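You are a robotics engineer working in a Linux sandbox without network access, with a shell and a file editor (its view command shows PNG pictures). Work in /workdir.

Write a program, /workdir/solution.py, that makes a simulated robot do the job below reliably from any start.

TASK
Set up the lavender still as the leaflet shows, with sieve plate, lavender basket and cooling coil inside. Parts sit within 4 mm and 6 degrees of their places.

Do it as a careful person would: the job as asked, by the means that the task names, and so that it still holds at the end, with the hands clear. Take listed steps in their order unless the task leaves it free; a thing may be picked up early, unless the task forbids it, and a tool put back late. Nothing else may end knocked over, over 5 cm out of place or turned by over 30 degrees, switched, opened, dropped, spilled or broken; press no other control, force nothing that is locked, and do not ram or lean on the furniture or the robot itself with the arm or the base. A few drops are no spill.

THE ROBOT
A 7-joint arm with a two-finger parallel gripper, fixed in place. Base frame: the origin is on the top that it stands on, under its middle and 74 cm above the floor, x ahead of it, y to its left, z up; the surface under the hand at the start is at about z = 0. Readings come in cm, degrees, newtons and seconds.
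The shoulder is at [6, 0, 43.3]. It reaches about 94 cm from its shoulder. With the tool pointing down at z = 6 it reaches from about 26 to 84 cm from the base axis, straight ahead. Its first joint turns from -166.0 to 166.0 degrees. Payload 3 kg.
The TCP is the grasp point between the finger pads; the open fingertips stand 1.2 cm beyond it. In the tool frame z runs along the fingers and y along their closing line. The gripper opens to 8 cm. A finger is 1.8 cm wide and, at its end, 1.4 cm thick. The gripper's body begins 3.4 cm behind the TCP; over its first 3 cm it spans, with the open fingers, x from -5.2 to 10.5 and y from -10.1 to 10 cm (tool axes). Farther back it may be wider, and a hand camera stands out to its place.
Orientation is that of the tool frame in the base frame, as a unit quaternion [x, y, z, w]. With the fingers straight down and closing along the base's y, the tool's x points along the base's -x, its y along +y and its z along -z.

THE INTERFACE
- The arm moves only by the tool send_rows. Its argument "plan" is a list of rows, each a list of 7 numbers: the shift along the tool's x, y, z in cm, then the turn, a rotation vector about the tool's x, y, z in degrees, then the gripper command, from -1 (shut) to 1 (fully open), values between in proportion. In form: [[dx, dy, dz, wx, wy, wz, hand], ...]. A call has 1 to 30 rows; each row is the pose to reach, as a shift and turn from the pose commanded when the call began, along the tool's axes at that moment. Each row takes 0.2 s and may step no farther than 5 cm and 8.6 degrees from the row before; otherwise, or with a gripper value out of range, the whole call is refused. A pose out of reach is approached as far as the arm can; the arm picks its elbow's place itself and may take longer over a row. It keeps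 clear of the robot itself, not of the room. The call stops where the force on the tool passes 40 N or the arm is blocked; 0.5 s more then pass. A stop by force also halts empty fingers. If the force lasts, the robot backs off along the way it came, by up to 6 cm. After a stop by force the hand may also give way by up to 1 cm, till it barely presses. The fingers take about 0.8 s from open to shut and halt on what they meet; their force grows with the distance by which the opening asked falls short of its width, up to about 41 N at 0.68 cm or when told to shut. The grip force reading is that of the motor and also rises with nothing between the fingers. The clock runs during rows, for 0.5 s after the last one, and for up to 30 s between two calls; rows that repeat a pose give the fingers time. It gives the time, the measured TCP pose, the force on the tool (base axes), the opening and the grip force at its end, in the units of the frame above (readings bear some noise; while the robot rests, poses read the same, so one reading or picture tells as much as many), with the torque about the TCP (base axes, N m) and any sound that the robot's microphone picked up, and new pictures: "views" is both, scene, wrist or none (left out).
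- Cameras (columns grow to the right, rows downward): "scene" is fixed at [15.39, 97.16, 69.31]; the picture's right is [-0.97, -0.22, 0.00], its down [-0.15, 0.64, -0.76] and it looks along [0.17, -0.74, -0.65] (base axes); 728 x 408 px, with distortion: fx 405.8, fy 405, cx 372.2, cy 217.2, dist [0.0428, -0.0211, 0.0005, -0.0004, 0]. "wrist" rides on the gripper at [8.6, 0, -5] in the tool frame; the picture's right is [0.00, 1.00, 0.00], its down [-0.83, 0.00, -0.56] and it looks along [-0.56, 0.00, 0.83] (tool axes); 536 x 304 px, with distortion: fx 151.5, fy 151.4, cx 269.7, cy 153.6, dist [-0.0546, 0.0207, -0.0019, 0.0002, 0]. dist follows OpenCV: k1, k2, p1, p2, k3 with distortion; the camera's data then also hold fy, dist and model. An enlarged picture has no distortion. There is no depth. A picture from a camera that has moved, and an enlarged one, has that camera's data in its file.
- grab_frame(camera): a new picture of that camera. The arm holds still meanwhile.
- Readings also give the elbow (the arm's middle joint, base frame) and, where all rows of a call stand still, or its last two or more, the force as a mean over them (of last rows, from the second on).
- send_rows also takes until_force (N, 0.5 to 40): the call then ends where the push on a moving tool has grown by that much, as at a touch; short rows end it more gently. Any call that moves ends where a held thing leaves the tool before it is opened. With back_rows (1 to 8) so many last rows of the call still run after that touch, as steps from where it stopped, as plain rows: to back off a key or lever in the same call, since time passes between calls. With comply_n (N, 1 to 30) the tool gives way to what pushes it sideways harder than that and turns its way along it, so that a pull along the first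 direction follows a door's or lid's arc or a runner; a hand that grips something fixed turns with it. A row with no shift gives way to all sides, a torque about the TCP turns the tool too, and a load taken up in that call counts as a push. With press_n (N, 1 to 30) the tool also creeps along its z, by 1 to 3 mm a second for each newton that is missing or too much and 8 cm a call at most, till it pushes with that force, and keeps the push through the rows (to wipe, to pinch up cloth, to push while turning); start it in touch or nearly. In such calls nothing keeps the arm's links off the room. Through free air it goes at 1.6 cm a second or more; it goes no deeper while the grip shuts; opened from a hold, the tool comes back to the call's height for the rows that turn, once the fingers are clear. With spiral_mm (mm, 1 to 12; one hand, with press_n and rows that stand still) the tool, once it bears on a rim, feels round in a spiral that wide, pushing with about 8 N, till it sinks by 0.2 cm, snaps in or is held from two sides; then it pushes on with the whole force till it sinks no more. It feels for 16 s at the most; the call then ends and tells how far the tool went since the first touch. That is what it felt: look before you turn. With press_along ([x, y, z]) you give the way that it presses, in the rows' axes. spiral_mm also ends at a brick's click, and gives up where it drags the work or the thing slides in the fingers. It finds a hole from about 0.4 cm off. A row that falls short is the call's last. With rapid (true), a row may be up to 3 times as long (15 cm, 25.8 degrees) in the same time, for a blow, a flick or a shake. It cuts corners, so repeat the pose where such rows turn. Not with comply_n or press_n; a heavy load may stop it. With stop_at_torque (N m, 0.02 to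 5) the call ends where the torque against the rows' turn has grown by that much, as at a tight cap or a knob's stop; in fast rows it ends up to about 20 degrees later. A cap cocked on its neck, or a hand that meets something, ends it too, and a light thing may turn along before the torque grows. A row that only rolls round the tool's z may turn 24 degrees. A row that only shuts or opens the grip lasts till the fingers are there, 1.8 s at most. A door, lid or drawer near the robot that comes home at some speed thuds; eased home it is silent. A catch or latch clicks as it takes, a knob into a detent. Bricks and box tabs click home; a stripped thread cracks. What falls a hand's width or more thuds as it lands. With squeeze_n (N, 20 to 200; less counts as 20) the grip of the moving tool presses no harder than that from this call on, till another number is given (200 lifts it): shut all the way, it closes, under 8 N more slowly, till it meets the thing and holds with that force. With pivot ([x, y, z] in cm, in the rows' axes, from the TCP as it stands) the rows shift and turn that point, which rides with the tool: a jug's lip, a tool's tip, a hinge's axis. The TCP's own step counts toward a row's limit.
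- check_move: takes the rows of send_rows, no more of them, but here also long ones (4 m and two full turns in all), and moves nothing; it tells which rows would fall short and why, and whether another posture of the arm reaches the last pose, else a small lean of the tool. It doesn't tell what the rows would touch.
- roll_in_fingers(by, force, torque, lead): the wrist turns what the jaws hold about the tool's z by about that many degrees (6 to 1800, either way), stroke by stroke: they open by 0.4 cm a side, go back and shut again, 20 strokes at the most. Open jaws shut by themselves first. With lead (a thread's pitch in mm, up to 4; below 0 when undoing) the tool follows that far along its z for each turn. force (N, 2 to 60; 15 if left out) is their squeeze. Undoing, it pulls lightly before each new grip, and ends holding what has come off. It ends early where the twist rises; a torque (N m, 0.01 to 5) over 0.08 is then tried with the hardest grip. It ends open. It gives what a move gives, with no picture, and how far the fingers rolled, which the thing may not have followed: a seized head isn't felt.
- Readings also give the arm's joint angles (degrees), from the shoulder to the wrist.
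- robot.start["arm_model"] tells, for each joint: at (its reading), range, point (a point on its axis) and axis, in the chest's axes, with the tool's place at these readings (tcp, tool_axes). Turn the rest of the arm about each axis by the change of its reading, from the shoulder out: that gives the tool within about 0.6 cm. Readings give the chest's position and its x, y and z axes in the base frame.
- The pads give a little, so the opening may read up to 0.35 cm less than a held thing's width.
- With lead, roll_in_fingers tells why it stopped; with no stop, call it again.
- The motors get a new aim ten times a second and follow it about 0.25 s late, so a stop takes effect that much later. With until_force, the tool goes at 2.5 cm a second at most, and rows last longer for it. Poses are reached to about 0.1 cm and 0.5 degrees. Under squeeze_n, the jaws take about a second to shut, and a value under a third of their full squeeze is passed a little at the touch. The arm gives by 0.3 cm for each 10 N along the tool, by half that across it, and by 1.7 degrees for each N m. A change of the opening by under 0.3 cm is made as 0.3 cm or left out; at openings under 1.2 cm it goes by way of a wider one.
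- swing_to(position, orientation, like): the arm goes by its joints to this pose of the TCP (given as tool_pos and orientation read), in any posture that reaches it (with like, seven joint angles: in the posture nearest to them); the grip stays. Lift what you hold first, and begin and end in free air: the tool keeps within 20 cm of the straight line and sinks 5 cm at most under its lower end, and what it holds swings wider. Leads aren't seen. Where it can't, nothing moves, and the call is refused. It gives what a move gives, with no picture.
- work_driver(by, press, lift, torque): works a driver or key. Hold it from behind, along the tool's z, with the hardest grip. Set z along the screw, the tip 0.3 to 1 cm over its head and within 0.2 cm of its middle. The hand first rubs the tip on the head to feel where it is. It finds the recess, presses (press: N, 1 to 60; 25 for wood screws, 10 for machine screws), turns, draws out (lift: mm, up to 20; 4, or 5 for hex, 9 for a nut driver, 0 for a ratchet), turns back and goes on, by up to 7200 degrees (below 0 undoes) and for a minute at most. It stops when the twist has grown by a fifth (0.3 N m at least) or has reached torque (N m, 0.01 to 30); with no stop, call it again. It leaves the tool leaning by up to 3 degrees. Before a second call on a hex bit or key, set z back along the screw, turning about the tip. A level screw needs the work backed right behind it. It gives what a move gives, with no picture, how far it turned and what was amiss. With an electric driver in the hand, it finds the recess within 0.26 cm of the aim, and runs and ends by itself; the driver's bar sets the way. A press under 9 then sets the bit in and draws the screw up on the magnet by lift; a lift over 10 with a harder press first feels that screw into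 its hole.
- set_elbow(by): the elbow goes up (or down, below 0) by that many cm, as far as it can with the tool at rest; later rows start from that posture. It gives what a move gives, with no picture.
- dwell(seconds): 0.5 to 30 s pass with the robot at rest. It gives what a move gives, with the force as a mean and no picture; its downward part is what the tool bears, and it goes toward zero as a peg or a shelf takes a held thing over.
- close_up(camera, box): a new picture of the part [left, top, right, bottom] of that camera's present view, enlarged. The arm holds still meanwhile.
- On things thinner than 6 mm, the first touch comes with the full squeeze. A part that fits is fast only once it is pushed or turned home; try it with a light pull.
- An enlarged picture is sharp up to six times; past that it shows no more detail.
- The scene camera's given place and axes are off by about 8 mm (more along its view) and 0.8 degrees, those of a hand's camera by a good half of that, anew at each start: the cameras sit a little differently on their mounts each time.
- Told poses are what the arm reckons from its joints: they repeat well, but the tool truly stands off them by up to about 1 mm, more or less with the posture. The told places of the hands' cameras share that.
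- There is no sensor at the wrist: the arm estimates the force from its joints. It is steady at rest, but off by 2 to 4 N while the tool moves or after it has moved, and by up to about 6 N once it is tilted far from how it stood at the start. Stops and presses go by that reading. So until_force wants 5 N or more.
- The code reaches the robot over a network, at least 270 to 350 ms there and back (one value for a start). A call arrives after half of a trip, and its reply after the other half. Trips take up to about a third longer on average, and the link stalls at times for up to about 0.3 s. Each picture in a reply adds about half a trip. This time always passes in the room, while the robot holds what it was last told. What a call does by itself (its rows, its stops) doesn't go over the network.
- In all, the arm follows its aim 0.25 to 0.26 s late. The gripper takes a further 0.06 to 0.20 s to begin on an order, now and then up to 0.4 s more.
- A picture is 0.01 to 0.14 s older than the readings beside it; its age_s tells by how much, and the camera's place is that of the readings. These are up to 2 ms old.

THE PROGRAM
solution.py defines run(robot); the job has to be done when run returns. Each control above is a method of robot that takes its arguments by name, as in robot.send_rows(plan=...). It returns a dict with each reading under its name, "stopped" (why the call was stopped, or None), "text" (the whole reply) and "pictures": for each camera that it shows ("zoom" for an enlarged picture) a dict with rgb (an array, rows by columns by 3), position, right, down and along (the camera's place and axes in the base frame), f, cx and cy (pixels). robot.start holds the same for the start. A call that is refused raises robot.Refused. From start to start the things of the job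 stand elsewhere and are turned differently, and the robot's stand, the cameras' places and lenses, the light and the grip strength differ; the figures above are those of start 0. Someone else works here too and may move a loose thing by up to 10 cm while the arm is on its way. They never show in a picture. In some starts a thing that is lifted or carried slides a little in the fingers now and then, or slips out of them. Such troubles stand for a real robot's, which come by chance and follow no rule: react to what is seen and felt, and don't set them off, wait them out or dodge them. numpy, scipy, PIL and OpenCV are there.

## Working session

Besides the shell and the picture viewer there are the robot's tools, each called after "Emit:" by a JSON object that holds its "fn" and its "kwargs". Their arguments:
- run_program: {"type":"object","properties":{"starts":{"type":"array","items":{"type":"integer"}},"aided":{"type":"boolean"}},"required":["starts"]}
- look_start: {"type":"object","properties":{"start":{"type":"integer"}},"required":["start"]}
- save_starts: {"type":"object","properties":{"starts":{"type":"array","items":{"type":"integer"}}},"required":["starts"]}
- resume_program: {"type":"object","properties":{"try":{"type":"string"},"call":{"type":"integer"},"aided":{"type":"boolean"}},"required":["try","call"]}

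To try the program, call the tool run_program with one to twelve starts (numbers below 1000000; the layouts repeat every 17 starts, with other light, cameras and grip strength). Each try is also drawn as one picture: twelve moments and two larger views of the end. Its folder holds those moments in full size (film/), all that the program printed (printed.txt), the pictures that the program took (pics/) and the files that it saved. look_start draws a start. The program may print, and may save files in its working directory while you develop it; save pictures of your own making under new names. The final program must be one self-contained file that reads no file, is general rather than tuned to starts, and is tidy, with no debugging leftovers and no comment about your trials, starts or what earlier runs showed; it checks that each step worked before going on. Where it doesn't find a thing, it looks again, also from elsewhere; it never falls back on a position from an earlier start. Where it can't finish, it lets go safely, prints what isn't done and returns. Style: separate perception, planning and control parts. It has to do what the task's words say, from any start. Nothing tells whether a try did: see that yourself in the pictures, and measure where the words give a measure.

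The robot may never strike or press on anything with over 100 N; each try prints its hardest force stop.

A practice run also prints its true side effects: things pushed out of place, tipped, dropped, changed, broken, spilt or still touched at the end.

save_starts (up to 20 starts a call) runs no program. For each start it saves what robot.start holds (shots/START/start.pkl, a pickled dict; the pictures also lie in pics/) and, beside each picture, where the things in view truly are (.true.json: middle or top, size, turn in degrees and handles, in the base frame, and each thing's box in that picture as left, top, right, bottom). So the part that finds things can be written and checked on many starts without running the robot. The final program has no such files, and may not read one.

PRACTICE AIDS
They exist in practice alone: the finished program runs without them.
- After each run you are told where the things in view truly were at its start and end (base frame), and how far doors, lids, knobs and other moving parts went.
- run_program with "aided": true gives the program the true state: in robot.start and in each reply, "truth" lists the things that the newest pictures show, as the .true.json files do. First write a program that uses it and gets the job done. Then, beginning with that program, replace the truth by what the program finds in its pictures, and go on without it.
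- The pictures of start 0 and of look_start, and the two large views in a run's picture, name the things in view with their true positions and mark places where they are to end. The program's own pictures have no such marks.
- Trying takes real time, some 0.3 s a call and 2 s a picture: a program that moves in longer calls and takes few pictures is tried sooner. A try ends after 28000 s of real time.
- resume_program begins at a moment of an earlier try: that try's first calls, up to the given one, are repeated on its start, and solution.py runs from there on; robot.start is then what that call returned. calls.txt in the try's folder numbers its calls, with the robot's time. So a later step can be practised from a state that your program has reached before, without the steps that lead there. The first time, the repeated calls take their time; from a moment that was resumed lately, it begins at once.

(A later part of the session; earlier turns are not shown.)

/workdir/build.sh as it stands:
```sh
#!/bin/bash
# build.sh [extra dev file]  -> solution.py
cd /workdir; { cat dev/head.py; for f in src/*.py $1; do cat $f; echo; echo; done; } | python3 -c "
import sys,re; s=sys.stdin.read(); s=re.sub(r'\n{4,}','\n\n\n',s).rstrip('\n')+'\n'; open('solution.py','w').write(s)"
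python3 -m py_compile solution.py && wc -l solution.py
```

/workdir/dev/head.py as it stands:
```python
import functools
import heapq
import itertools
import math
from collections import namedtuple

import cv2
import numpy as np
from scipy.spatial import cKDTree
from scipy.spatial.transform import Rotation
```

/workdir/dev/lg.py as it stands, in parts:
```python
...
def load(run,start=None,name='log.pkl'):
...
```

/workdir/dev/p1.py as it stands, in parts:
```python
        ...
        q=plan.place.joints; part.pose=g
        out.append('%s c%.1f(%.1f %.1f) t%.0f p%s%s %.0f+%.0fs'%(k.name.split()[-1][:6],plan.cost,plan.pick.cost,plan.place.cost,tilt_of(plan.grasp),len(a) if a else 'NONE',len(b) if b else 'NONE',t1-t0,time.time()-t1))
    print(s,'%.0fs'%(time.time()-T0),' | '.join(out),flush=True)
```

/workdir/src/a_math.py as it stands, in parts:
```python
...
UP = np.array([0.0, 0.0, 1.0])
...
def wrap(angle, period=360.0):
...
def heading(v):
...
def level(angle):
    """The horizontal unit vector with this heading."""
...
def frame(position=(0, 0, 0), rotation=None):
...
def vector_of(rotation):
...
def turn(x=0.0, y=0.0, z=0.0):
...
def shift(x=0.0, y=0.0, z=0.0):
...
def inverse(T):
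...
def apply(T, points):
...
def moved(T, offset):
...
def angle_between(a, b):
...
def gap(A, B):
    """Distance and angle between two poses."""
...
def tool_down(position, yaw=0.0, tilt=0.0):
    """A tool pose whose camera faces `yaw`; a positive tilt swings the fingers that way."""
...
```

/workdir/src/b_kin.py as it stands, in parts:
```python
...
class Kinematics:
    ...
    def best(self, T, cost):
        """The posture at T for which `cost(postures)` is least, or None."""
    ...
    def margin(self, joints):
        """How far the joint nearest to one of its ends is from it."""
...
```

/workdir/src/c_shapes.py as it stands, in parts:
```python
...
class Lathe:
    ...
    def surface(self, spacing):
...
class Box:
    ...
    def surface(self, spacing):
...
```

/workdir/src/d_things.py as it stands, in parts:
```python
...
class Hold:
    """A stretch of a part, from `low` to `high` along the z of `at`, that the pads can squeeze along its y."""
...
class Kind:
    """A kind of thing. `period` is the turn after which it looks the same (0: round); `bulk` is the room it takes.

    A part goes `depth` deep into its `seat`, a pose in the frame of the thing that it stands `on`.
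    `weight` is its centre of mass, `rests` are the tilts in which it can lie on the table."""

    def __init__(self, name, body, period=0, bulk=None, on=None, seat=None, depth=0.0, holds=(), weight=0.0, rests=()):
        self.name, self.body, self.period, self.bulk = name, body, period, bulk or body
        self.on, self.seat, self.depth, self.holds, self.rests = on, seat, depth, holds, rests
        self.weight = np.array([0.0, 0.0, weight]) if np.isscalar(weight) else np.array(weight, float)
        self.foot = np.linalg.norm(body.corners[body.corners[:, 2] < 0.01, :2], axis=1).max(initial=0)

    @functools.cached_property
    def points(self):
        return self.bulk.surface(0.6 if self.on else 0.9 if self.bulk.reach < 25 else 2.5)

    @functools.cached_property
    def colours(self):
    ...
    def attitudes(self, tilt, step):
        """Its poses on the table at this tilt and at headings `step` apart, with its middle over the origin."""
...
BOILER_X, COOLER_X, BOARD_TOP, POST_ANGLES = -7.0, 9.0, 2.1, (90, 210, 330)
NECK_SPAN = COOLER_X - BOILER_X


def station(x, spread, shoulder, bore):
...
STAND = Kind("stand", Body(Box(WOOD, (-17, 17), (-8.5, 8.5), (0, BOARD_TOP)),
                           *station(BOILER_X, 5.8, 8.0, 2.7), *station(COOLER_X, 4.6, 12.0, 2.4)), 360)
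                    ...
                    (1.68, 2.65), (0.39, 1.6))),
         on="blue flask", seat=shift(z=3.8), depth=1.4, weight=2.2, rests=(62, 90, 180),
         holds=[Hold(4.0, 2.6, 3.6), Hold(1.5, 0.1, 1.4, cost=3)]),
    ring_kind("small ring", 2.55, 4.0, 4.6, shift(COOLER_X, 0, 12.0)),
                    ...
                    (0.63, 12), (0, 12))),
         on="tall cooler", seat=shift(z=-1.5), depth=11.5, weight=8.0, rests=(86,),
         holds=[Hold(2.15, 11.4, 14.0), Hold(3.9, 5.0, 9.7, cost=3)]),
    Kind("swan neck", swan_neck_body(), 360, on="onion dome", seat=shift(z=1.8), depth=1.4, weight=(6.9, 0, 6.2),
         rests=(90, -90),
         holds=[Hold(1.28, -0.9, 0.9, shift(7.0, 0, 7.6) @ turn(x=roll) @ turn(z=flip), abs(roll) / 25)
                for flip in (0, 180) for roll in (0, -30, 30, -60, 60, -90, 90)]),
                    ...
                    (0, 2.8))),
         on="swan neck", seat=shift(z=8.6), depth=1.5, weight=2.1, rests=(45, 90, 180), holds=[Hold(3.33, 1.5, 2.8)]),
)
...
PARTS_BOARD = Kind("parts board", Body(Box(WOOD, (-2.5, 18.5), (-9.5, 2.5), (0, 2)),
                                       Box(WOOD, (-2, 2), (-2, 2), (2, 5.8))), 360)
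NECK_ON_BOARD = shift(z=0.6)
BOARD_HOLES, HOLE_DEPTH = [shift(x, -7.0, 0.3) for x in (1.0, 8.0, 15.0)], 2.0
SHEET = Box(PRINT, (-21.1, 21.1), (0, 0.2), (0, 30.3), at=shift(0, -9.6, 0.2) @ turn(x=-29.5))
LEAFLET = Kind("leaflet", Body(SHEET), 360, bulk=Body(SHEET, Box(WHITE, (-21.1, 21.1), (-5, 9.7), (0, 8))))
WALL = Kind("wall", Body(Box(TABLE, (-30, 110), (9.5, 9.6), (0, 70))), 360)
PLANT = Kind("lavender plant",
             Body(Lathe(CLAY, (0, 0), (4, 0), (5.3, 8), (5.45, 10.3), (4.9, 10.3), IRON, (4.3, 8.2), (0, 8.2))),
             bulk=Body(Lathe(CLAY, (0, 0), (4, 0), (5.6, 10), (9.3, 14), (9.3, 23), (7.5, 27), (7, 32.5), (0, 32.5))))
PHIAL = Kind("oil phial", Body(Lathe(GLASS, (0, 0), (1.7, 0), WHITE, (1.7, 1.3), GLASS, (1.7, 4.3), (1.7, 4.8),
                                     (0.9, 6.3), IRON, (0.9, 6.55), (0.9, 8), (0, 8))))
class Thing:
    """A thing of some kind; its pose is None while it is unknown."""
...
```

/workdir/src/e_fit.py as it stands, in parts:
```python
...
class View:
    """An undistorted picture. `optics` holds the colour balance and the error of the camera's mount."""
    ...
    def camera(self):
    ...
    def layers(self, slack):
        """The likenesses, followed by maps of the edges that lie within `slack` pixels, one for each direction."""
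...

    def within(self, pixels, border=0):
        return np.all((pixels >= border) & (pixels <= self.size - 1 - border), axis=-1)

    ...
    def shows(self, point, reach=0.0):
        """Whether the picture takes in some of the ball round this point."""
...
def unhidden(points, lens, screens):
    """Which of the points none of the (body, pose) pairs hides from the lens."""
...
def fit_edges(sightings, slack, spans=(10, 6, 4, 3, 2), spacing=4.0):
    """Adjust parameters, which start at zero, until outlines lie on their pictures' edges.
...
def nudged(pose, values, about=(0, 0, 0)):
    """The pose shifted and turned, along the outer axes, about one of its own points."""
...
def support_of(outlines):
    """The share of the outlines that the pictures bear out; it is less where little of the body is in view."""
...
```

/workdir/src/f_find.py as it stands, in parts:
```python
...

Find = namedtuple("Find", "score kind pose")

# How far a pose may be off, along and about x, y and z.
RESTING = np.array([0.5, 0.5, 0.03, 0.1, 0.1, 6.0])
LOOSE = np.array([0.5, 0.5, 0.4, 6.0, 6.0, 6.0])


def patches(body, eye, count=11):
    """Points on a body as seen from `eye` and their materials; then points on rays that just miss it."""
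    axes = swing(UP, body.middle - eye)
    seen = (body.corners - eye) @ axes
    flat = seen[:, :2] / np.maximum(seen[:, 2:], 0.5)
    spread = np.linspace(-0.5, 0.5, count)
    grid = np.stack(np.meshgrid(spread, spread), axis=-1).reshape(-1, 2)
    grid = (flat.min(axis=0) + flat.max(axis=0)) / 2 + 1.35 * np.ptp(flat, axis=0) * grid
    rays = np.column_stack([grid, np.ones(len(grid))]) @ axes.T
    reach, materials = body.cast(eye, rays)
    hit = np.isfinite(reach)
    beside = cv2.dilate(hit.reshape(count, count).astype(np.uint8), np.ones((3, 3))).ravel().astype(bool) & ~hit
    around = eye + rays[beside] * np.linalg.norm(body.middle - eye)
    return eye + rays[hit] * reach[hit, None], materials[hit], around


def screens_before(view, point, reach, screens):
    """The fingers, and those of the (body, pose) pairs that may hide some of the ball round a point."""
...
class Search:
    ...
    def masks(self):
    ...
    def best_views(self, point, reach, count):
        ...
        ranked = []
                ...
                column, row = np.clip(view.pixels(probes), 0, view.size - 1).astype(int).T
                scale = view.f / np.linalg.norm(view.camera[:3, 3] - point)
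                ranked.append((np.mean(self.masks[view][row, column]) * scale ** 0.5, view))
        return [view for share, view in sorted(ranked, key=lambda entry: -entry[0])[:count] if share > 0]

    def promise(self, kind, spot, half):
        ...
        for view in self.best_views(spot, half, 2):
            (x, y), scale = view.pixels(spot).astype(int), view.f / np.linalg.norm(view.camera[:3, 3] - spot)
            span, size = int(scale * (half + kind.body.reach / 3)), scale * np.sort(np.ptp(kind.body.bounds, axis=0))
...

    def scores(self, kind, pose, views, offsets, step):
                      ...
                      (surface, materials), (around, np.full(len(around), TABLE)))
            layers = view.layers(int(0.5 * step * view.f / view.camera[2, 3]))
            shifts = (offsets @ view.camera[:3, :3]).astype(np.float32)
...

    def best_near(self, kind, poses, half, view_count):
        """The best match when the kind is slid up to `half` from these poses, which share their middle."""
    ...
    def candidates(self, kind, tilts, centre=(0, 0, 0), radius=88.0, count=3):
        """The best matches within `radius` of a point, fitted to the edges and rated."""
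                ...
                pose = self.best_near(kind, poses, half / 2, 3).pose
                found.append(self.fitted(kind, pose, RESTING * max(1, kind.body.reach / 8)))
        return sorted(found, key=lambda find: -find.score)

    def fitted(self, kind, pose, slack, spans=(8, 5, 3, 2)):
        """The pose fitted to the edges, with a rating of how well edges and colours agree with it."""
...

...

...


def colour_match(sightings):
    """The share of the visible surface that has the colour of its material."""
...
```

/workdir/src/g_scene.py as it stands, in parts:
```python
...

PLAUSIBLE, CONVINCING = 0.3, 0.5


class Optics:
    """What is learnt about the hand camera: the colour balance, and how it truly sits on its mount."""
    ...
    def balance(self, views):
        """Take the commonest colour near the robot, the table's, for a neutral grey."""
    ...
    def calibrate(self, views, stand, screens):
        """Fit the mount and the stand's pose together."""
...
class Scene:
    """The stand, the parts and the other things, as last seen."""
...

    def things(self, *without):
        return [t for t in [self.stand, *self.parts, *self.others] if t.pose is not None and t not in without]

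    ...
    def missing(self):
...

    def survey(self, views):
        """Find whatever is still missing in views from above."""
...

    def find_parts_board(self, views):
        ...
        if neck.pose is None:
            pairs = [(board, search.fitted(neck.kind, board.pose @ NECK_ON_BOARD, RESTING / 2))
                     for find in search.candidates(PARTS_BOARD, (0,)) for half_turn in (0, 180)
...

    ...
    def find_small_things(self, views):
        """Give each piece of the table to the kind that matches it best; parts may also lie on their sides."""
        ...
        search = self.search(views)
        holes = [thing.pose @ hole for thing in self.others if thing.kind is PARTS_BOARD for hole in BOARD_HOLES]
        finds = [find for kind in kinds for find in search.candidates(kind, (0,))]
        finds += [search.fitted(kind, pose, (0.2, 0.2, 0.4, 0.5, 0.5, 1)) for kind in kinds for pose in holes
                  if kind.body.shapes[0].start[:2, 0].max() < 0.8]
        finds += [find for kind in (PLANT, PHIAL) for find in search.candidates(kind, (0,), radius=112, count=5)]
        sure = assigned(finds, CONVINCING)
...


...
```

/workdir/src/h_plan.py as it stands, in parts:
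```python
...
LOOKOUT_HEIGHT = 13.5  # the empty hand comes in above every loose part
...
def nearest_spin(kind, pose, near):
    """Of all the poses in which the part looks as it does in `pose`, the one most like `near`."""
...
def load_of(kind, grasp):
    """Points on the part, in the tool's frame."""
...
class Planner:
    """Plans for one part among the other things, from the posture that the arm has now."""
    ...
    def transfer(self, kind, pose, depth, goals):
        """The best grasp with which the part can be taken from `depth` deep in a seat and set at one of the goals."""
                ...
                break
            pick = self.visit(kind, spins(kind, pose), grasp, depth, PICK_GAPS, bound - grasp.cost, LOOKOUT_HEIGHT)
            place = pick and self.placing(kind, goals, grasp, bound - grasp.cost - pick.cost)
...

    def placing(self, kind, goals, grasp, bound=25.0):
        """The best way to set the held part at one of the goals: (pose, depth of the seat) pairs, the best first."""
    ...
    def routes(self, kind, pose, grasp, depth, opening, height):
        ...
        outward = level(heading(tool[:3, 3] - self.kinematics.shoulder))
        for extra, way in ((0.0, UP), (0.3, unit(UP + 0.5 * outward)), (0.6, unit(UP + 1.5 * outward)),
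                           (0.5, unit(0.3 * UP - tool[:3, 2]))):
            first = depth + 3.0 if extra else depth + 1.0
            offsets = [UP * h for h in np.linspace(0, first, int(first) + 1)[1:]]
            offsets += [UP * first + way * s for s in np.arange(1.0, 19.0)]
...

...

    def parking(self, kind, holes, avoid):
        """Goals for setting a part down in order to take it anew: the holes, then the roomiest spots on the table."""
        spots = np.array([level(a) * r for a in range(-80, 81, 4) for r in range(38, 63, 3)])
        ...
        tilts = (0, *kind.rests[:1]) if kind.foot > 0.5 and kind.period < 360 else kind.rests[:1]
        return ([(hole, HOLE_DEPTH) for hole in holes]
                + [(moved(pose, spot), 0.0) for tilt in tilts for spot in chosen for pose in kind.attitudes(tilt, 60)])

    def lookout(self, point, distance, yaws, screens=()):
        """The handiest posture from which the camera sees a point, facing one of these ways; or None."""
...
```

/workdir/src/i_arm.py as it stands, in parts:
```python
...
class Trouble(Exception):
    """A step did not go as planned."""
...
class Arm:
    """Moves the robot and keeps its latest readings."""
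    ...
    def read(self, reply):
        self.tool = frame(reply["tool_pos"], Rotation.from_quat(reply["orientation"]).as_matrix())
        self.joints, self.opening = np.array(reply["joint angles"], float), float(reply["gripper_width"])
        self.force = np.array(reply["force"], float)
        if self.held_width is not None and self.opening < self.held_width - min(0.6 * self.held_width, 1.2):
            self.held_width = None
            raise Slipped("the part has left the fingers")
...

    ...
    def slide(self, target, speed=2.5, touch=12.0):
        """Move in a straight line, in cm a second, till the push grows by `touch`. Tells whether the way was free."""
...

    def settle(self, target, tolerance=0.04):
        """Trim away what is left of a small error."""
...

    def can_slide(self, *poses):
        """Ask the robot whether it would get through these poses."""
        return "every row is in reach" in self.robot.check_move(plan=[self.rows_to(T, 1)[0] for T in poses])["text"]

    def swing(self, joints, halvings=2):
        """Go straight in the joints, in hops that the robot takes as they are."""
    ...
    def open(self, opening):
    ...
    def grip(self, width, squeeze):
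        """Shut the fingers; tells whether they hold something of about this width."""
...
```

```bash
cd /workdir && python3 - <<'E'
p='/workdir/src/d_things.py'; s=open(p).read()
s=s.replace('''    `weight` is its centre of mass, `rests` are the tilts in which it can lie on the table."""

    def __init__(self, name, body, period=0, bulk=None, on=None, seat=None, depth=0.0, holds=(), weight=0.0, rests=()):
        self.name, self.body, self.period, self.bulk = name, body, period, bulk or body
        self.on, self.seat, self.depth, self.holds, self.rests = on, seat, depth, holds, rests
''','''    `weight` is its centre of mass, `rests` are the tilts in which it can lie on the table, and
    `stowed` is its pose on the parts board, if that has a hole for it."""

    def __init__(self, name, body, period=0, bulk=None, on=None, seat=None, depth=0.0, holds=(), weight=0.0, rests=(),
                 stowed=None):
        self.name, self.body, self.period, self.bulk = name, body, period, bulk or body
        self.on, self.seat, self.depth, self.holds, self.rests, self.stowed = on, seat, depth, holds, rests, stowed
''')
s=s.replace('''rests=(62, 90, 180),
''','''rests=(62, 90, 180), stowed=shift(8, -7, 0.6),
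''')
s=s.replace('''weight=8.0, rests=(86,),
''','''weight=8.0, rests=(86,), stowed=shift(1, -7),
''')
s=s.replace('''         rests=(90, -90),
''','''         rests=(90, -90), stowed=shift(z=0.6),
''')
s=s.replace('''rests=(45, 90, 180), holds=[Hold(3.33, 1.5, 2.8)]),''','''rests=(45, 90, 180), stowed=shift(15, -7, 0.5),
         holds=[Hold(3.33, 1.5, 2.8)]),''')
s=s.replace('''NECK_ON_BOARD = shift(z=0.6)
BOARD_HOLES, HOLE_DEPTH = [shift(x, -7.0, 0.3) for x in (1.0, 8.0, 15.0)], 2.0
''','''HOLE_DEPTH = 2.0
''')
open(p,'w').write(s)

p='/workdir/src/h_plan.py'; s=open(p).read()
s=s.replace('''        for extra, way in ((0.0, UP),''','''        first = depth + 3.0
        for extra, way in ((0.0, UP),''')
s=s.replace('''            first = depth + 3.0 if extra else depth + 1.0
''','')
s=s.replace('''PICK_GAPS, bound - grasp.cost, LOOKOUT_HEIGHT)''','''PICK_GAPS, bound - grasp.cost, height)''')
s=s.replace('''            pick = self.visit(kind, spins''','''            height = max(LOOKOUT_HEIGHT, np.linalg.norm(load_of(kind, grasp), axis=1).max() + 2.5)  # room to dangle
            pick = self.visit(kind, spins''')
s=s.replace('''    def parking(self, kind, holes, avoid):
        """Goals for setting a part down in order to take it anew: the holes, then the roomiest spots on the table."""''','''    def parking(self, kind, avoid):
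        """Goals on the roomiest spots of the table for setting a part down, in order to take it anew."""''')
s=s.replace('''        return ([(hole, HOLE_DEPTH) for hole in holes]
                + [(moved(pose, spot), 0.0) for tilt in tilts for spot in chosen for pose in kind.attitudes(tilt, 60)])
''','''        return [(moved(pose, spot), 0.0) for tilt in tilts for spot in chosen for pose in kind.attitudes(tilt, 60)]
''')
open(p,'w').write(s)

p='/workdir/src/f_find.py'; s=open(p).read()
s=s.replace('''LOOSE = np.array([0.5, 0.5, 0.4, 6.0, 6.0, 6.0])
''','''LYING = np.array([0.5, 0.5, 0.1, 3.0, 3.0, 6.0])
SEATED = np.array([0.3, 0.3, 0.05, 0.2, 0.2, 2.0])
HELD = np.array([0.4, 0.15, 0.4, 3.0, 8.0, 3.0])
LOOSE = np.array([0.5, 0.5, 0.4, 6.0, 6.0, 6.0])
''')
s=s.replace('''            layers = view.layers(int(0.5 * step * view.f / view.camera[2, 3]))''','''            layers = view.layers(int(0.5 * step * view.scale_at(apply(pose, kind.body.middle))))''')
s=s.replace('''                scale = view.f / np.linalg.norm(view.camera[:3, 3] - point)
                ranked.append((np.mean(self.masks[view][row, column]) * scale ** 0.5, view))''','''                ranked.append((np.mean(self.masks[view][row, column]) * view.scale_at(point) ** 0.5, view))''')
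s=s.replace('''view.pixels(spot).astype(int), view.f / np.linalg.norm(view.camera[:3, 3] - spot)''','''view.pixels(spot).astype(int), view.scale_at(spot)''')
a=s.index('    def fitted(self'); b=s.index('def colour_match')
s=s[:a]+'''    def share_in_view(self, kind, pose):
        """The largest share of a thing that one of the views shows unhidden."""
        points, shares = apply(pose, kind.body.surface(kind.body.reach / 3)), [0.0]
        for view in self.views:
            screens = screens_before(view, apply(pose, kind.body.middle), kind.body.reach, self.screens)
            shares.append(np.mean([view.shows(point) for point in points] & unhidden(points, view.camera[:3, 3], screens)))
        return max(shares)

    def again(self, kind, pose, slack):
        """The best fit at or close to a pose."""
        find = self.fitted(kind, pose, slack)
        if find.score < CONVINCING:
            turns = (-12, -6, 0, 6, 12) if kind.period or abs(pose[2, 2]) < 0.99 else (0,)
            poses = [nudged(pose, (0, 0, 0, 0, 0, a), kind.body.middle) for a in turns]
            find = best_of([find, self.fitted(kind, self.best_near(kind, poses, 1.5, 3).pose, slack)])
        return find

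    def in_hand(self, kind, pose, tool):
        """The best fit of a held part, which may have slid between the fingers and swung about their closing line."""
        line = np.arange(-2.1, 2.2, 0.3)
        offsets = np.stack(np.meshgrid(line, [0.0], line), axis=-1).reshape(-1, 3) @ tool[:3, :3].T
        rough = []
        for pitch in range(-104, 105, 8):
            swung = tool @ turn(y=pitch) @ inverse(tool) @ pose
            scores = self.scores(kind, swung, self.views, offsets, 0.5)
            rough.append(Find(scores.max(), kind, moved(swung, offsets[scores.argmax()])))
        return best_of([self.fitted(kind, find.pose, HELD, tool) for find in sorted(rough, key=lambda f: -f.score)[:4]])

    def fitted(self, kind, pose, slack, about=None):
        """The pose fitted to the edges, with a rating of how well edges and colours agree with it.

        `slack` holds along and about the axes of the frame `about`, or of the base frame at the thing's middle."""
        body, middle = kind.body, apply(pose, kind.body.middle)
        about = frame(middle) if about is None else about
        sights = [(view, screens_before(view, middle, body.reach, self.screens))
                  for view in self.views if view.shows(middle, body.reach / 2)]
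        if not sights:
            return Find(0.0, kind, pose)

        def trial(values):
            return about @ nudged(np.eye(4), values) @ inverse(about) @ pose

        def sightings(values):
            return [(view, view.camera, body, trial(values), screens) for view, screens in sights]

        close = max(view.scale_at(middle) for view, _ in sights) > 14
        values, outlines = fit_edges(sightings, slack, (12, 8, 5, 3, 2) if close else (8, 5, 3, 2))
        return Find(support_of(outlines) * colour_match(sightings(values)), kind, trial(values))


def best_of(finds):
    return max(finds, key=lambda find: find.score)


'''+s[b:]
s=s.replace('''Find = namedtuple("Find", "score kind pose")
''','''Find = namedtuple("Find", "score kind pose")
PLAUSIBLE, CONVINCING = 0.3, 0.5
''')
s=s.replace('''found.append(self.fitted(kind, pose, RESTING * max(1, kind.body.reach / 8)))''','''found.append(self.fitted(kind, pose, slack_at_rest(pose) * max(1, kind.body.reach / 8)))''')
s=s.replace('''def patches(body''','''def slack_at_rest(pose):
    return RESTING if abs(pose[2, 2]) > 0.999 else LYING


def patches(body''')
open(p,'w').write(s)

p='/workdir/src/e_fit.py'; s=open(p).read()
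s=s.replace('''    def within(self, pixels''','''    def scale_at(self, point):
        """Pixels to a centimetre."""
        return self.f / np.linalg.norm(self.camera[:3, 3] - point)

    def within(self, pixels''')
open(p,'w').write(s)

p='/workdir/src/g_scene.py'; s=open(p).read()
s=s.replace('''PLAUSIBLE, CONVINCING = 0.3, 0.5


''','')
s=s.replace('''board.pose @ NECK_ON_BOARD''','''board.pose @ neck.kind.stowed''')
s=s.replace('''        holes = [thing.pose @ hole for thing in self.others if thing.kind is PARTS_BOARD for hole in BOARD_HOLES]
''','')
s=s.replace('''        finds += [search.fitted(kind, pose, (0.2, 0.2, 0.4, 0.5, 0.5, 1)) for kind in kinds for pose in holes
                  if kind.body.shapes[0].start[:2, 0].max() < 0.8]
''','''        finds += [search.fitted(kind, pose, RESTING / 2) for kind in kinds for pose in self.holes_for(kind)]
''')
s=s.replace('''    def survey(self, views):''','''    def holes_for(self, kind):
        return [t.pose @ kind.stowed for t in self.others if t.kind is PARTS_BOARD and kind.stowed is not None]

    def supports(self, part):
        """The things that a seated part stands on."""
        return [self.named[name] for name in (part.kind.on, *(["cooling coil"] if part.name == "swan neck" else []))]

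    def seat_of(self, part):
        """Where the part belongs, going by the things that it stands on."""
        first, *second = self.supports(part)
        seat = first.pose @ part.kind.seat
        if second:
            high, low = apply(first.pose, SOCKETS[0]), apply(second[0].pose, SOCKETS[1])
            seat = frame([*(high + low)[:2] / 2, seat[2, 3]]) @ turn(z=heading(low - high)) @ shift(-NECK_SPAN / 2)
        return seat

    def depth_of(self, part):
        """How far the part has to rise to come out of the seat or the hole that it is in."""
        places = [(hole, HOLE_DEPTH) for hole in self.holes_for(part.kind)] + [(self.seat_of(part), part.kind.depth)]
        return max([depth for pose, depth in places if np.linalg.norm(part.middle - apply(pose, part.kind.body.middle))
                    < 1.5 + depth / 2] + [0.0])

    def refit(self, views, thing, slack, least=PLAUSIBLE):
        """Take the thing's pose from the views if they bear it out; gives their rating."""
        find = self.search(views, thing).again(thing.kind, thing.pose, slack)
        if find.score > least:
            thing.pose = find.pose
        return find.score

    def follow(self, views, thing, radius=14.0):
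        """Look for a thing round the place where it was; tells whether it is found."""
        search, kind = self.search(views, thing), thing.kind
        centre = thing.middle * (1, 1, 0)
        finds = [find for height in ((0, BOARD_TOP) if kind.on else (0,))
                 for find in search.candidates(kind, (0, *kind.rests), centre + UP * height, radius)]
        finds += [search.again(kind, pose, LOOSE) for pose in [thing.pose, *self.holes_for(kind)]]
        if best_of(finds).score > PLAUSIBLE + 0.05:
            thing.pose = best_of(finds).pose
        return best_of(finds).score > PLAUSIBLE + 0.05

    def refresh(self, views, things):
        """Check those of the things that are well in view, and follow any that has left its place."""
        for thing in things:
            if self.search(views, thing).share_in_view(thing.kind, thing.pose) > 0.7:
                if self.refit(views, thing, slack_at_rest(thing.pose), CONVINCING) < PLAUSIBLE / 2:
                    self.follow(views, thing)

    def survey(self, views):''')
open(p,'w').write(s)

p='/workdir/src/d_things.py'; s=open(p).read()
s=s.replace('''NECK_SPAN = COOLER_X - BOILER_X
''','''NECK_SPAN = COOLER_X - BOILER_X
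SOCKETS = (0, 0, 7.0), (0, 0, 14.0)  # the mouths for the swan neck, on the dome and on the coil
''')
open(p,'w').write(s)

p='/workdir/src/i_arm.py'; s=open(p).read()
s=s.replace('''        if self.held_width is not None and self.opening < self.held_width - min(0.6 * self.held_width, 1.2):
''','''        if self.held_width is not None and (self.opening < self.held_width - min(0.6 * self.held_width, 1.2)
                                            or "left the tool" in str(reply["stopped"])):
''')
a=s.index('    def settle('); b=s.index('    def can_slide')
s=s[:a]+s[b:]
s+='''


class Eyes:
    """Takes enlarged pictures with the hand camera."""

    SHARPNESS = 22.0  # pixels to a centimetre

    def __init__(self, robot, arm, optics):
        self.robot, self.arm, self.optics = robot, arm, optics
        picture = robot.start["pictures"]["wrist"]
        self.lens = inverse(arm.tool) @ View(picture, optics, arm.tool, arm.opening).told
        self.matrix = np.array([[picture["f"], 0, picture["cx"]], [0, picture["fy"], picture["cy"]], [0, 0, 1.0]])
        self.distortion, self.size = np.array(picture["dist"], float), np.array(picture["rgb"].shape[1::-1])

    def tile(self, middle=(0.5, 0.5), zoom=1.0):
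        """The piece of the picture round `middle`, which is given in shares of its width and height."""
        corner = np.clip(np.subtract(middle, 0.5 / zoom), 0, 1 - 1 / zoom)
        box = (np.array([corner, corner + 1 / zoom]) * self.size).round().astype(int).ravel().tolist()
        picture = self.robot.close_up(camera="wrist", box=box)["pictures"]["zoom"]
        return View(picture, self.optics, self.arm.tool, self.arm.opening)

    def on(self, points, margin=1.0):
        """A view that takes in the points with a margin."""
        seen = apply(inverse(self.arm.tool @ self.lens @ self.optics.mount), points)
        seen[:, 2] = np.maximum(seen[:, 2], np.maximum(np.abs(seen[:, 0]) / 2, np.abs(seen[:, 1]) / 1.2))
        pixels = cv2.projectPoints(seen, np.zeros(3), np.zeros(3), self.matrix, self.distortion)[0][:, 0]
        scale = self.matrix[0, 0] / np.linalg.norm(seen.mean(axis=0))
        low, high = pixels.min(axis=0) - margin * scale, pixels.max(axis=0) + margin * scale
        low, high = np.clip([low, high], 0, self.size)
        zoom = min(self.SHARPNESS / scale, *(self.size / np.maximum(high - low, 1)))
        return self.tile((low + high) / 2 / self.size, np.clip(zoom, 1, 6))
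'''
open(p,'w').write(s)
E
cat > src/j_scout.py <<'E'
# ======================================================================
# Control: getting about, and finding things
# ======================================================================

def corners_of(*things):
    return np.concatenate([apply(thing.pose, thing.kind.body.corners) for thing in things])


class Scout:
    """Takes the hand through free air, and keeps the scene up to date."""

    SURVEY_HEIGHT, SURVEY_RADIUS = 42.0, 45.0
    SWEEP = ((-18, (0.25, 0.55)), (18, (0.35,)))  # the hand's tilt and the tiles' heights, stop by stop

    def __init__(self, robot):
        self.arm, self.scene = Arm(robot), Scene(Optics())
        self.eyes = Eyes(robot, self.arm, self.scene.optics)
        self.failed = []  # tool poses that turned out to be blocked

    def planner(self, *without):
        return Planner(self.arm.kinematics, self.scene.things(*without), self.arm.joints, self.failed)

    def travel(self, joints, part=None, load=None):
        """Swing to a posture, with the part that is held and its points."""
        path = self.planner(part).path(joints, self.arm.opening, load)
        if path is None:
            raise Trouble("there is no free way for the arm")
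        for posture in path:
            self.arm.swing(posture)

    def sweep(self, offset=0.0):
        """Views of the whole table from above."""
        arm, views = self.arm, []
        if arm.tool[2, 3] < self.SURVEY_HEIGHT and self.scene.stand.pose is None:
            arm.slide(moved(arm.tool, UP * (self.SURVEY_HEIGHT - arm.tool[2, 3])), 10, None)
        bearings = np.arange(-105, 96, 20)[::-1 if arm.tool[1, 3] > 0 else 1] + offset
        for bearing, (tilt, heights) in zip(bearings, itertools.cycle(self.SWEEP)):
            spot = arm.kinematics.shoulder * (1, 1, 0) + level(bearing) * self.SURVEY_RADIUS + UP * self.SURVEY_HEIGHT
            self.travel(arm.kinematics.best(tool_down(spot, bearing, tilt), arm.kinematics.strain))
            views += [self.eyes.tile((0.5, height), 2) for height in heights]
        return views

    def survey(self):
        """Find everything, sweeping the table anew if need be; then learn how the camera sits."""
        views = []
        for offset in (0, 10, -10):
            views += self.sweep(offset)
            self.scene.optics.balance(views)
            self.scene.survey(views)
            if not self.scene.missing():
                break
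        if self.scene.stand.pose is None:
            raise Trouble("the stand is not to be seen")
        stand, search = self.scene.stand, self.scene.search(views, self.scene.stand)
        self.scene.optics.calibrate(views + self.views_round(stand, 30.0, 4), stand, search.screens)
        for thing in self.scene.things(stand):
            if thing.kind is not WALL:
                self.scene.refit(views, thing, slack_at_rest(thing.pose))

    def views_round(self, thing, distance, count, margin=1.0):
        """Views of a thing from several sides."""
        views = []
        for k in range(count):
            yaw = heading(thing.middle) + (k + 0.5) * 360 / count - 180
            joints = self.planner().lookout(thing.middle, distance, yaw + np.arange(-30, 31, 15))
            if joints is not None:
                self.travel(joints)
                views.append(self.eyes.on(corners_of(thing), margin))
        return views

    def find(self, part):
        """Look for a part round the place where it was last, and then all over the table."""
        scene = self.scene
        if part.pose is not None:
            views = self.views_round(part, 38.0, 3, margin=18.0)
            scene.refresh(views, [thing for thing in scene.loose_near(part, 25.0)])
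            if scene.follow(views, part, 25.0):
                return
        for offset in (10, -10):
            part.pose = None
            scene.find_small_things(self.sweep(offset))
            if part.pose is not None:
                return
        raise Trouble(f"the {part.name} is not to be seen")
E
cat > src/k_job.py <<'E'
# ======================================================================
# Control: the job
# ======================================================================

class Lost(Trouble):
    """The part is not where it was thought to be."""


class Assembler:
    """Takes the parts one by one to their seats."""

    SQUEEZE = 45.0
    ATTEMPTS = 7

    def __init__(self, robot):
        self.scout = Scout(robot)
        self.arm, self.eyes, self.scene = self.scout.arm, self.scout.eyes, self.scout.scene
        self.grasp = self.intended = None  # how the part sits in the fingers, and how it was meant to
        self.way_out = []  # tool poses that lead back to free air

    def assemble(self):
        self.scout.survey()
        for part in self.scene.parts:
            self.install(part)

    def install(self, part):
        lost = part.pose is None
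        self.scout.failed.clear()
        for _ in range(self.ATTEMPTS):
            try:
                self.back_out()
                if lost:
                    self.scout.find(part)
                    lost = False
                if self.grasp is None:
                    self.pick(part)
                self.place(part)
                if part.seated:
                    return
            except Trouble as trouble:
                print(f"{part.name}: {trouble}")
                lost = lost or isinstance(trouble, (Slipped, Lost))
                if isinstance(trouble, Slipped):
                    part.pose = moved(self.arm.tool @ inverse(self.grasp.tool), 0)
                    self.grasp = None
        raise Trouble(f"the {part.name} could not be seated")

    def back_out(self):
        while self.way_out:
            self.arm.slide(self.way_out.pop(0), touch=20.0)

    def creep(self, target, touch=9.0):
        """Slide to a tool pose; a blocked way is not tried again."""
        if not (self.arm.can_slide(target) and self.arm.slide(target, touch=touch)):
            self.scout.failed.append(target)
            raise Trouble("the hand's way is blocked")

    # ---- picking ----

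    def plan(self, part):
        """A plan that takes the part to its seat, or else to a place where it can be taken anew."""
        planner, kind, depth = self.scout.planner(part), part.kind, self.scene.depth_of(part)
        plan = (planner.transfer(kind, part.pose, depth, [(self.scene.seat_of(part), kind.depth)])
                or planner.transfer(kind, part.pose, depth, self.parking(planner, part)))
        if plan is None:
            raise Trouble("there is no way to take it")
        return plan

    def parking(self, planner, part):
        holes = [(hole, HOLE_DEPTH) for hole in self.scene.holes_for(part.kind)]
        return holes + planner.parking(part.kind, part.middle)

    def approach(self, part):
        """Bring the hand over the part, planning anew as long as things there are found to have moved."""
        for _ in range(4):
            plan, near = self.plan(part), self.scene.loose_near(part, 25.0)
            before = [corners_of(thing) for thing in [part, *near]]
            self.scout.travel(plan.pick.joints)
            self.arm.open(plan.pick.opening)
            wide = self.eyes.tile()
            self.scene.refresh([wide], near)
            if self.scene.refit([self.eyes.on(corners_of(part), 2.0)], part, slack_at_rest(part.pose)) < PLAUSIBLE:
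                if not self.scene.follow([wide], part):
                    raise Lost("it is not where it was")
            elif all(np.abs(corners_of(thing) - old).max() < 0.8 for thing, old in zip([part, *near], before)):
                return plan
        raise Trouble("things keep moving")

    def pick(self, part):
        plan = self.approach(part)
        kind, grasp, visit = part.kind, plan.grasp, plan.pick

        def spot():
            return nearest_spin(kind, part.pose, visit.pose) @ grasp.tool

        self.way_out = [moved(spot(), visit.route[-1])]
        self.creep(moved(spot(), visit.route[0]))
        if self.scene.refit([self.eyes.on(corners_of(part))], part, slack_at_rest(part.pose)) < PLAUSIBLE / 2:
            raise Trouble("it is not under the hand")
        self.way_out = [moved(spot(), offset) for offset in visit.route]
        self.creep(moved(spot(), visit.route[0]))
        self.creep(spot())
        if not self.arm.grip(grasp.width, self.SQUEEZE):
            self.arm.open(visit.opening)
            self.scout.failed.append(spot())
            raise Trouble("the fingers did not get hold of it")
        self.grasp = self.intended = grasp
        self.back_out()

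    # ---- placing ----

    def observe(self, part, supports=()):
        """Measure how the part sits in the fingers, and where the things are that it is to stand on."""
        scene, tool = self.scene, self.arm.tool
        part.pose = tool @ inverse(self.grasp.tool)
        mouths = [corners[corners[:, 2] > corners[:, 2].max() - 3] for corners in map(corners_of, supports)
                  if np.ptp(corners[:, :2], axis=0).max() < 20]
        if supports:
            mouths.append(apply(scene.seat_of(part), part.kind.body.corners))
        views = [self.eyes.on(np.concatenate([corners_of(part), *mouths]))]
        find = scene.search(views, part).fitted(part.kind, part.pose, HELD, tool)
        if find.score < CONVINCING:
            find = best_of([find, scene.search(views, part).in_hand(part.kind, part.pose, tool)])
        if find.score < PLAUSIBLE:
            wide = scene.search([self.eyes.tile((0.5, 0.5), 1.0)], part)
            find = best_of([find, wide.in_hand(part.kind, part.pose, tool)])
        part.pose = find.pose
        self.grasp = self.grasp._replace(tool=inverse(part.pose) @ tool)
        for thing in supports:
            scene.refit(views, thing, SEATED, PLAUSIBLE / 2)

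    def place(self, part):
        """Set the held part in its seat; where the grasp is not fit for that, put it down to take it anew."""
        self.observe(part)
        planner, kind = self.scout.planner(part), part.kind
        shifted = np.abs(apply(inverse(self.grasp.tool) @ self.intended.tool, np.eye(3) * 3) - np.eye(3) * 3).max() > 0.35
        grasp = self.grasp if shifted else self.intended
        visit = planner.placing(kind, [(self.scene.seat_of(part), kind.depth)], grasp)
        if visit:
            self.insert(part, visit, lambda: self.scene.seat_of(part), self.scene.supports(part))
            self.confirm(part)
            return
        visit = planner.placing(kind, self.parking(planner, part), grasp)
        if visit is None:
            raise Trouble("there is no place to put it")
        self.insert(part, visit, lambda: visit.pose, [])

    def insert(self, part, visit, goal, supports):
        """Carry the part to its goal, line it up at the mouth, lower it and let go."""
        arm, kind = self.arm, part.kind

        def spot(offset):
            return moved(nearest_spin(kind, goal(), visit.pose) @ self.grasp.tool, offset)

        self.scout.travel(visit.joints, part, load_of(kind, self.grasp))
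        planned = self.grasp.tool
        self.observe(part, supports)
        if not np.all(np.less(gap(planned, self.grasp.tool), (0.6, 6))):
            raise Trouble("it has moved in the fingers")
        self.way_out = [spot(visit.route[-1])]
        self.creep(spot(visit.route[-1]))
        self.creep(spot(visit.route[0]))
        self.way_out = [spot(offset) for offset in visit.route]
        for height in [visit.depth + 0.7] + [1.2] * (visit.depth > 3):
            for _ in range(3):
                self.creep(spot(UP * height), 7.0)
                self.observe(part, supports)
                if np.all(np.less(gap(arm.tool, spot(UP * height)), (0.12, 1.0))):
                    break
        arm.slide(spot(UP * -0.12), 1.2, 7.0)
        self.observe(part, supports)
        short = arm.tool[2, 3] - spot(0)[2, 3]
        if short > 0.3:
            raise Trouble(f"it stopped {short:.1f} cm short of its seat")
        self.way_out = [moved(arm.tool, offset) for offset in visit.route]
        arm.open(visit.opening)
        self.grasp = None
        self.back_out()

    def confirm(self, part):
        """See whether the part has stayed in its seat."""
        scene = self.scene
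        views = [self.eyes.on(corners_of(part), 2.0)]
        for thing in scene.supports(part):
            scene.refit(views, thing, SEATED, PLAUSIBLE / 2)
        score = scene.refit(views, part, LOOSE, PLAUSIBLE / 2)
        seat = nearest_spin(part.kind, scene.seat_of(part), part.pose)
        off = np.linalg.norm(part.middle - apply(seat, part.kind.body.middle))
        part.seated = score > PLAUSIBLE / 2 and off < 0.35 and gap(part.pose, seat)[1] < 4
        if not part.seated:
            raise (Trouble if score > PLAUSIBLE else Lost)("it has not stayed in its seat")
        part.pose = moved(seat, (part.middle - apply(seat, part.kind.body.middle)) * (1, 1, 0))


def run(robot):
    assembler = Assembler(robot)
    try:
        assembler.assemble()
    except Trouble as trouble:
        print("Stopped:", trouble)
    print("Not done:", [part.name for part in assembler.scene.parts if not part.seated])
E
python3 - <<'E'
p='/workdir/src/g_scene.py'; s=open(p).read()
s=s.replace('''    def holes_for(self''','''    def loose_near(self, part, radius):
        """The other things round a part that somebody might have moved."""
        return [thing for thing in self.things(part) if not thing.seated and thing.kind not in (STAND, LEAFLET, WALL)
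                and np.linalg.norm((thing.middle - part.middle)[:2]) < radius]

    def holes_for(self''')
open(p,'w').write(s)
E
sed -i 's/    def things(self, \*without):/    def things(self, *without):/' src/g_scene.py; ./build.sh
```

```text
1921 solution.py
```

```bash
cd /workdir && cat > dev/w.py <<'E'
# ---------------- development wrapper: logs only ----------------
import pickle, time, traceback, os
np.set_printoptions(precision=2,suppress=True,linewidth=200)
LOGF=open('log.txt','w'); VIEWS=[]; T0=time.time()
def log(*a): print('%4d %4.0fs'%(PX.n,time.time()-T0),*a,file=LOGF,flush=True)
class Proxy:
    def __init__(s,r,start): s.r=r; s.start=start; s.Refused=r.Refused; s.n=0; s.truth={}; s.last=[]
    def __getattr__(s,name):
        f=getattr(s.r,name)
        def call(**k):
            s.n+=1
            try: rep=f(**k)
            except s.r.Refused as e: log('REFUSED',name,str(e)[:150]); raise
            if rep.get('truth'):
                s.last=rep['truth']
                for t in rep['truth']: s.truth[t['name']]=t
            if rep.get('stopped'): log('  stop',name,str(rep['stopped'])[:110],rep.get('force'),rep.get('tool_pos'))
            for line in rep['text'].split('\n'):
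                if line.startswith(('sound','heard')) : log('  ',line[:100])
            if name=='check_move' and 'every row' not in rep['text']: log('  check',rep['text'][:200])
            return rep
        return call
def err(t):
    c=[u for u in PX.last if u['name'].endswith(t.name)]
    if not c or t.pose is None: return '-'
    P=apply(t.pose,t.kind.body.corners); m=t.middle if abs(t.pose[2,2])<.99 or t.kind.period else (P.min(0)+P.max(0))/2
    u=min(c,key=lambda u:np.linalg.norm(m-u['centre']))
    return 'err%s tilt %.1f/%s'%((m-u['centre']).round(2),angle_between(t.pose[:3,2],UP),u['tilt'])+(' yaw%.1f'%wrap(heading(t.pose[:3,0])-u['yaw'],t.kind.period) if t.kind.period else '')
def hook(cls,name,after=None,before=None):
    f=getattr(cls,name)
    def g(self,*a,**k):
        if before: before(self,*a,**k)
        t=time.time(); r=f(self,*a,**k)
        if after: after(self,r,time.time()-t,*a,**k)
        return r
    setattr(cls,name,g)
def snap(sc): return [(t.name,None if t.pose is None else t.pose.copy(),t.seated) for t in [sc.stand,*sc.parts,*sc.others]]
def on_tile(e,v,dt,*a,**k):
    if VIEWS: VIEWS[-1]['after']=snap(A.scene)
    VIEWS.append(dict(n=PX.n,png=cv2.imencode('.png',v.rgb)[1],told=v.told,f=v.f,centre=v.centre,tool=v.tool,opening=e.arm.opening,mount=e.optics.mount,gain=e.optics.gain,before=snap(A.scene),truth=PX.last,joints=e.arm.joints))
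hook(Eyes,'tile',on_tile)
FITS=[]
hook(Search,'fitted',lambda s,r,dt,*a,**k: FITS.append(round(r.score,2)))
def on_refit(sc,r,dt,views,t,*a):
    if len(views)<4: log('    refit',t.name,'s%.2f'%r,err(t))
hook(Scene,'refit',on_refit)
hook(Scene,'follow',lambda sc,r,dt,v,t,*a: log('  FOLLOW',t.name,r,t.middle,err(t),'%.0fs'%dt))
def on_obs(a,r,dt,part,sup=()):
    d=inverse(a.intended.tool)@a.grasp.tool; e=''
    if sup:
        s=nearest_spin(part.kind,a.scene.seat_of(part),part.pose); e='toseat %s %.1f'%(part.pose[:3,3]-s[:3,3],gap(s,part.pose)[1])
    log('  held',FITS[:7],'shift',d[:3,3],vector_of(d[:3,:3]).round(1),err(part),e,'w%.2f'%a.arm.opening,'F',a.arm.force)
hook(Assembler,'observe',on_obs,lambda *a,**k: FITS.clear())
def tilt_of(T): return angle_between(T[:3,2],-UP)
def on_plan(a,p,dt,part): log(' plan',part.name,'c%.1f(%.1f %.1f)'%(p.cost,p.pick.cost,p.place.cost),'grasp',p.grasp.tool[:3,3],'w',p.grasp.width,'tilts %.0f %.0f'%(tilt_of(p.pick.pose@p.grasp.tool),tilt_of(p.place.pose@p.grasp.tool)),'open',p.pick.opening,p.place.opening,'depth',p.pick.depth,p.place.depth,'%.0fs'%dt)
hook(Assembler,'plan',on_plan)
hook(Assembler,'insert',None,lambda a,part,v,g,s: log(' insert' if s else ' PARK',part.name,'c%.1f'%v.cost,v.pose[:3,3],'tilt %.0f'%tilt_of(v.pose@a.grasp.tool),v.joints.round()))
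hook(Scout,'travel',lambda s,r,dt,j,*a: np.abs(s.arm.joints-j).max()>6 and log('  posture off',s.arm.joints-j))
hook(Scout,'find',None,lambda s,p: log(' FIND',p.name))
def on_survey(s,r,dt):
    sc=s.scene; m=sc.optics.mount; PX.last=list(PX.truth.values())
    log('survey mount',m[:3,3],vector_of(m[:3,:3]),'missing',[t.name for t in sc.missing()])
    for t in sc.things(): log('    ',t.name,t.middle,err(t))
hook(Scout,'survey',on_survey)
def before_install(a,part):
    pickle.dump(dict(start=PX.start,things=snap(a.scene),gain=a.scene.optics.gain,mount=a.scene.optics.mount,asked=a.arm.asked),open('state_%s.pkl'%part.name.replace(' ','_'),'wb'))
    log('=====',part.name)
hook(Assembler,'install',None,before_install)
_print=print
def print(*a,**k):
    _print(*a,**k)
    if 'file' not in k: log('!!',*a)
KINDS={k.name:k for k in (PARTS_BOARD,LEAFLET,PLANT,PHIAL,WALL)}
RESUME=None; UNTIL=None
try: exec(open('/workdir/dev/cfg.py').read())
except OSError: pass
_run=run; _init=Assembler.__init__
def init(self,robot):
    global A
    A=self; _init(self,robot)
    if RESUME:
        sc=self.scene; sc.optics.gain,sc.optics.mount=S['gain'],S['mount']
        for n,p,seated in S['things']:
            if n in sc.named: sc.named[n].pose,sc.named[n].seated=p,seated
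            else: sc.others.append(Thing(KINDS[n],p))
        self.arm.read(robot.dwell(seconds=0.5)); self.arm.asked=S['asked']; self.scout.survey=lambda: None
    f=self.install
    def inst(part):
        if part.name==UNTIL: raise KeyboardInterrupt
        if not part.seated: f(part)
    self.install=inst
Assembler.__init__=init
def run(robot):
    global PX,S
    if RESUME: S=pickle.load(open(RESUME,'rb'))
    PX=Proxy(robot,S['start'] if RESUME else {k:v for k,v in robot.start.items()})
    try: _run(PX)
    except KeyboardInterrupt: pass
    except Exception: print(traceback.format_exc()[-900:])
    finally:
        if VIEWS: VIEWS[-1]['after']=snap(A.scene)
        pickle.dump(VIEWS,open('views.pkl','wb'))
E
echo "UNTIL='sieve plate'" > dev/cfg.py; ./build.sh dev/w.py
```

```text
2025 solution.py
```

Emit:
{"fn": "run_program", "kwargs": {"starts": [10], "aided": true}}

```text
start 10: the program ran to its end; ended at 231 s after 140 calls; force stops 0; side effects: none; picture: runs/015_start10/film.png
truly, at the start (base frame, cm): still stand middle [35.0, 7.9, 6.7], turned -174.0 degrees; spirit burner middle [42.2, 58.5, 2.3], turned -177.0 degrees; large ring middle [27.7, 37.3, 0.5], turned -93.0 degrees; boiler middle [43.2, 35.6, 3.9], turned -72.0 degrees; sieve plate middle [11.1, 29.9, 1.2], turned 82.0 degrees; short column middle [39.7, 49.0, 3.8], turned 30.0 degrees; lavender basket middle [24.0, 52.4, 3.6], turned 125.0 degrees; onion dome middle [30.6, 24.6, 3.5], turned -117.0 degrees; blue flask middle [20.1, -12.5, 2.6], turned -66.0 degrees; funnel middle [33.0, -39.4, 1.8], turned -149.0 degrees; small ring middle [30.0, -17.0, 0.5], turned -95.0 degrees; tall cooler middle [15.3, -28.4, 5.0], turned -75.0 degrees; cooling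 coil middle [42.8, -13.4, 7.0], turned -97.0 degrees; swan neck middle [48.9, -21.2, 5.7], turned -97.0 degrees; thermometer middle [31.4, -30.4, 1.4], turned 70.0 degrees; leaflet middle [60.9, 43.0, 13.3], turned -90.0 degrees
truly, at the end (base frame, cm): still stand middle [35.0, 7.9, 6.7], turned -174.0 degrees; spirit burner middle [42.0, 8.6, 4.5], turned 126.0 degrees; large ring middle [42.0, 8.0, 8.5], turned -174.0 degrees; boiler middle [41.9, 8.7, 12.0], turned -106.0 degrees; sieve plate middle [11.1, 29.9, 1.2], turned 82.0 degrees; short column middle [39.7, 49.0, 3.8], turned 30.0 degrees; lavender basket middle [24.0, 52.4, 3.6], turned 125.0 degrees; onion dome middle [30.6, 24.6, 3.5], turned -117.0 degrees; blue flask middle [20.1, -12.5, 2.6], turned -66.0 degrees; funnel middle [33.0, -39.4, 1.8], turned -149.0 degrees; small ring middle [30.0, -17.0, 0.5], turned -95.0 degrees; tall cooler middle [15.3, -28.4, 5.0], turned -75.0 degrees; cooling coil middle [42.8, -13.4, 7.0], turned -97.0 degrees; swan neck middle [48.9, -21.2, 5.7], turned -97.0 degrees; thermometer middle [31.4, -30.4, 1.4], turned 70.0 degrees; oil phial middle [66.5, 8.0, 4.0], turned -84.0 degrees
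```

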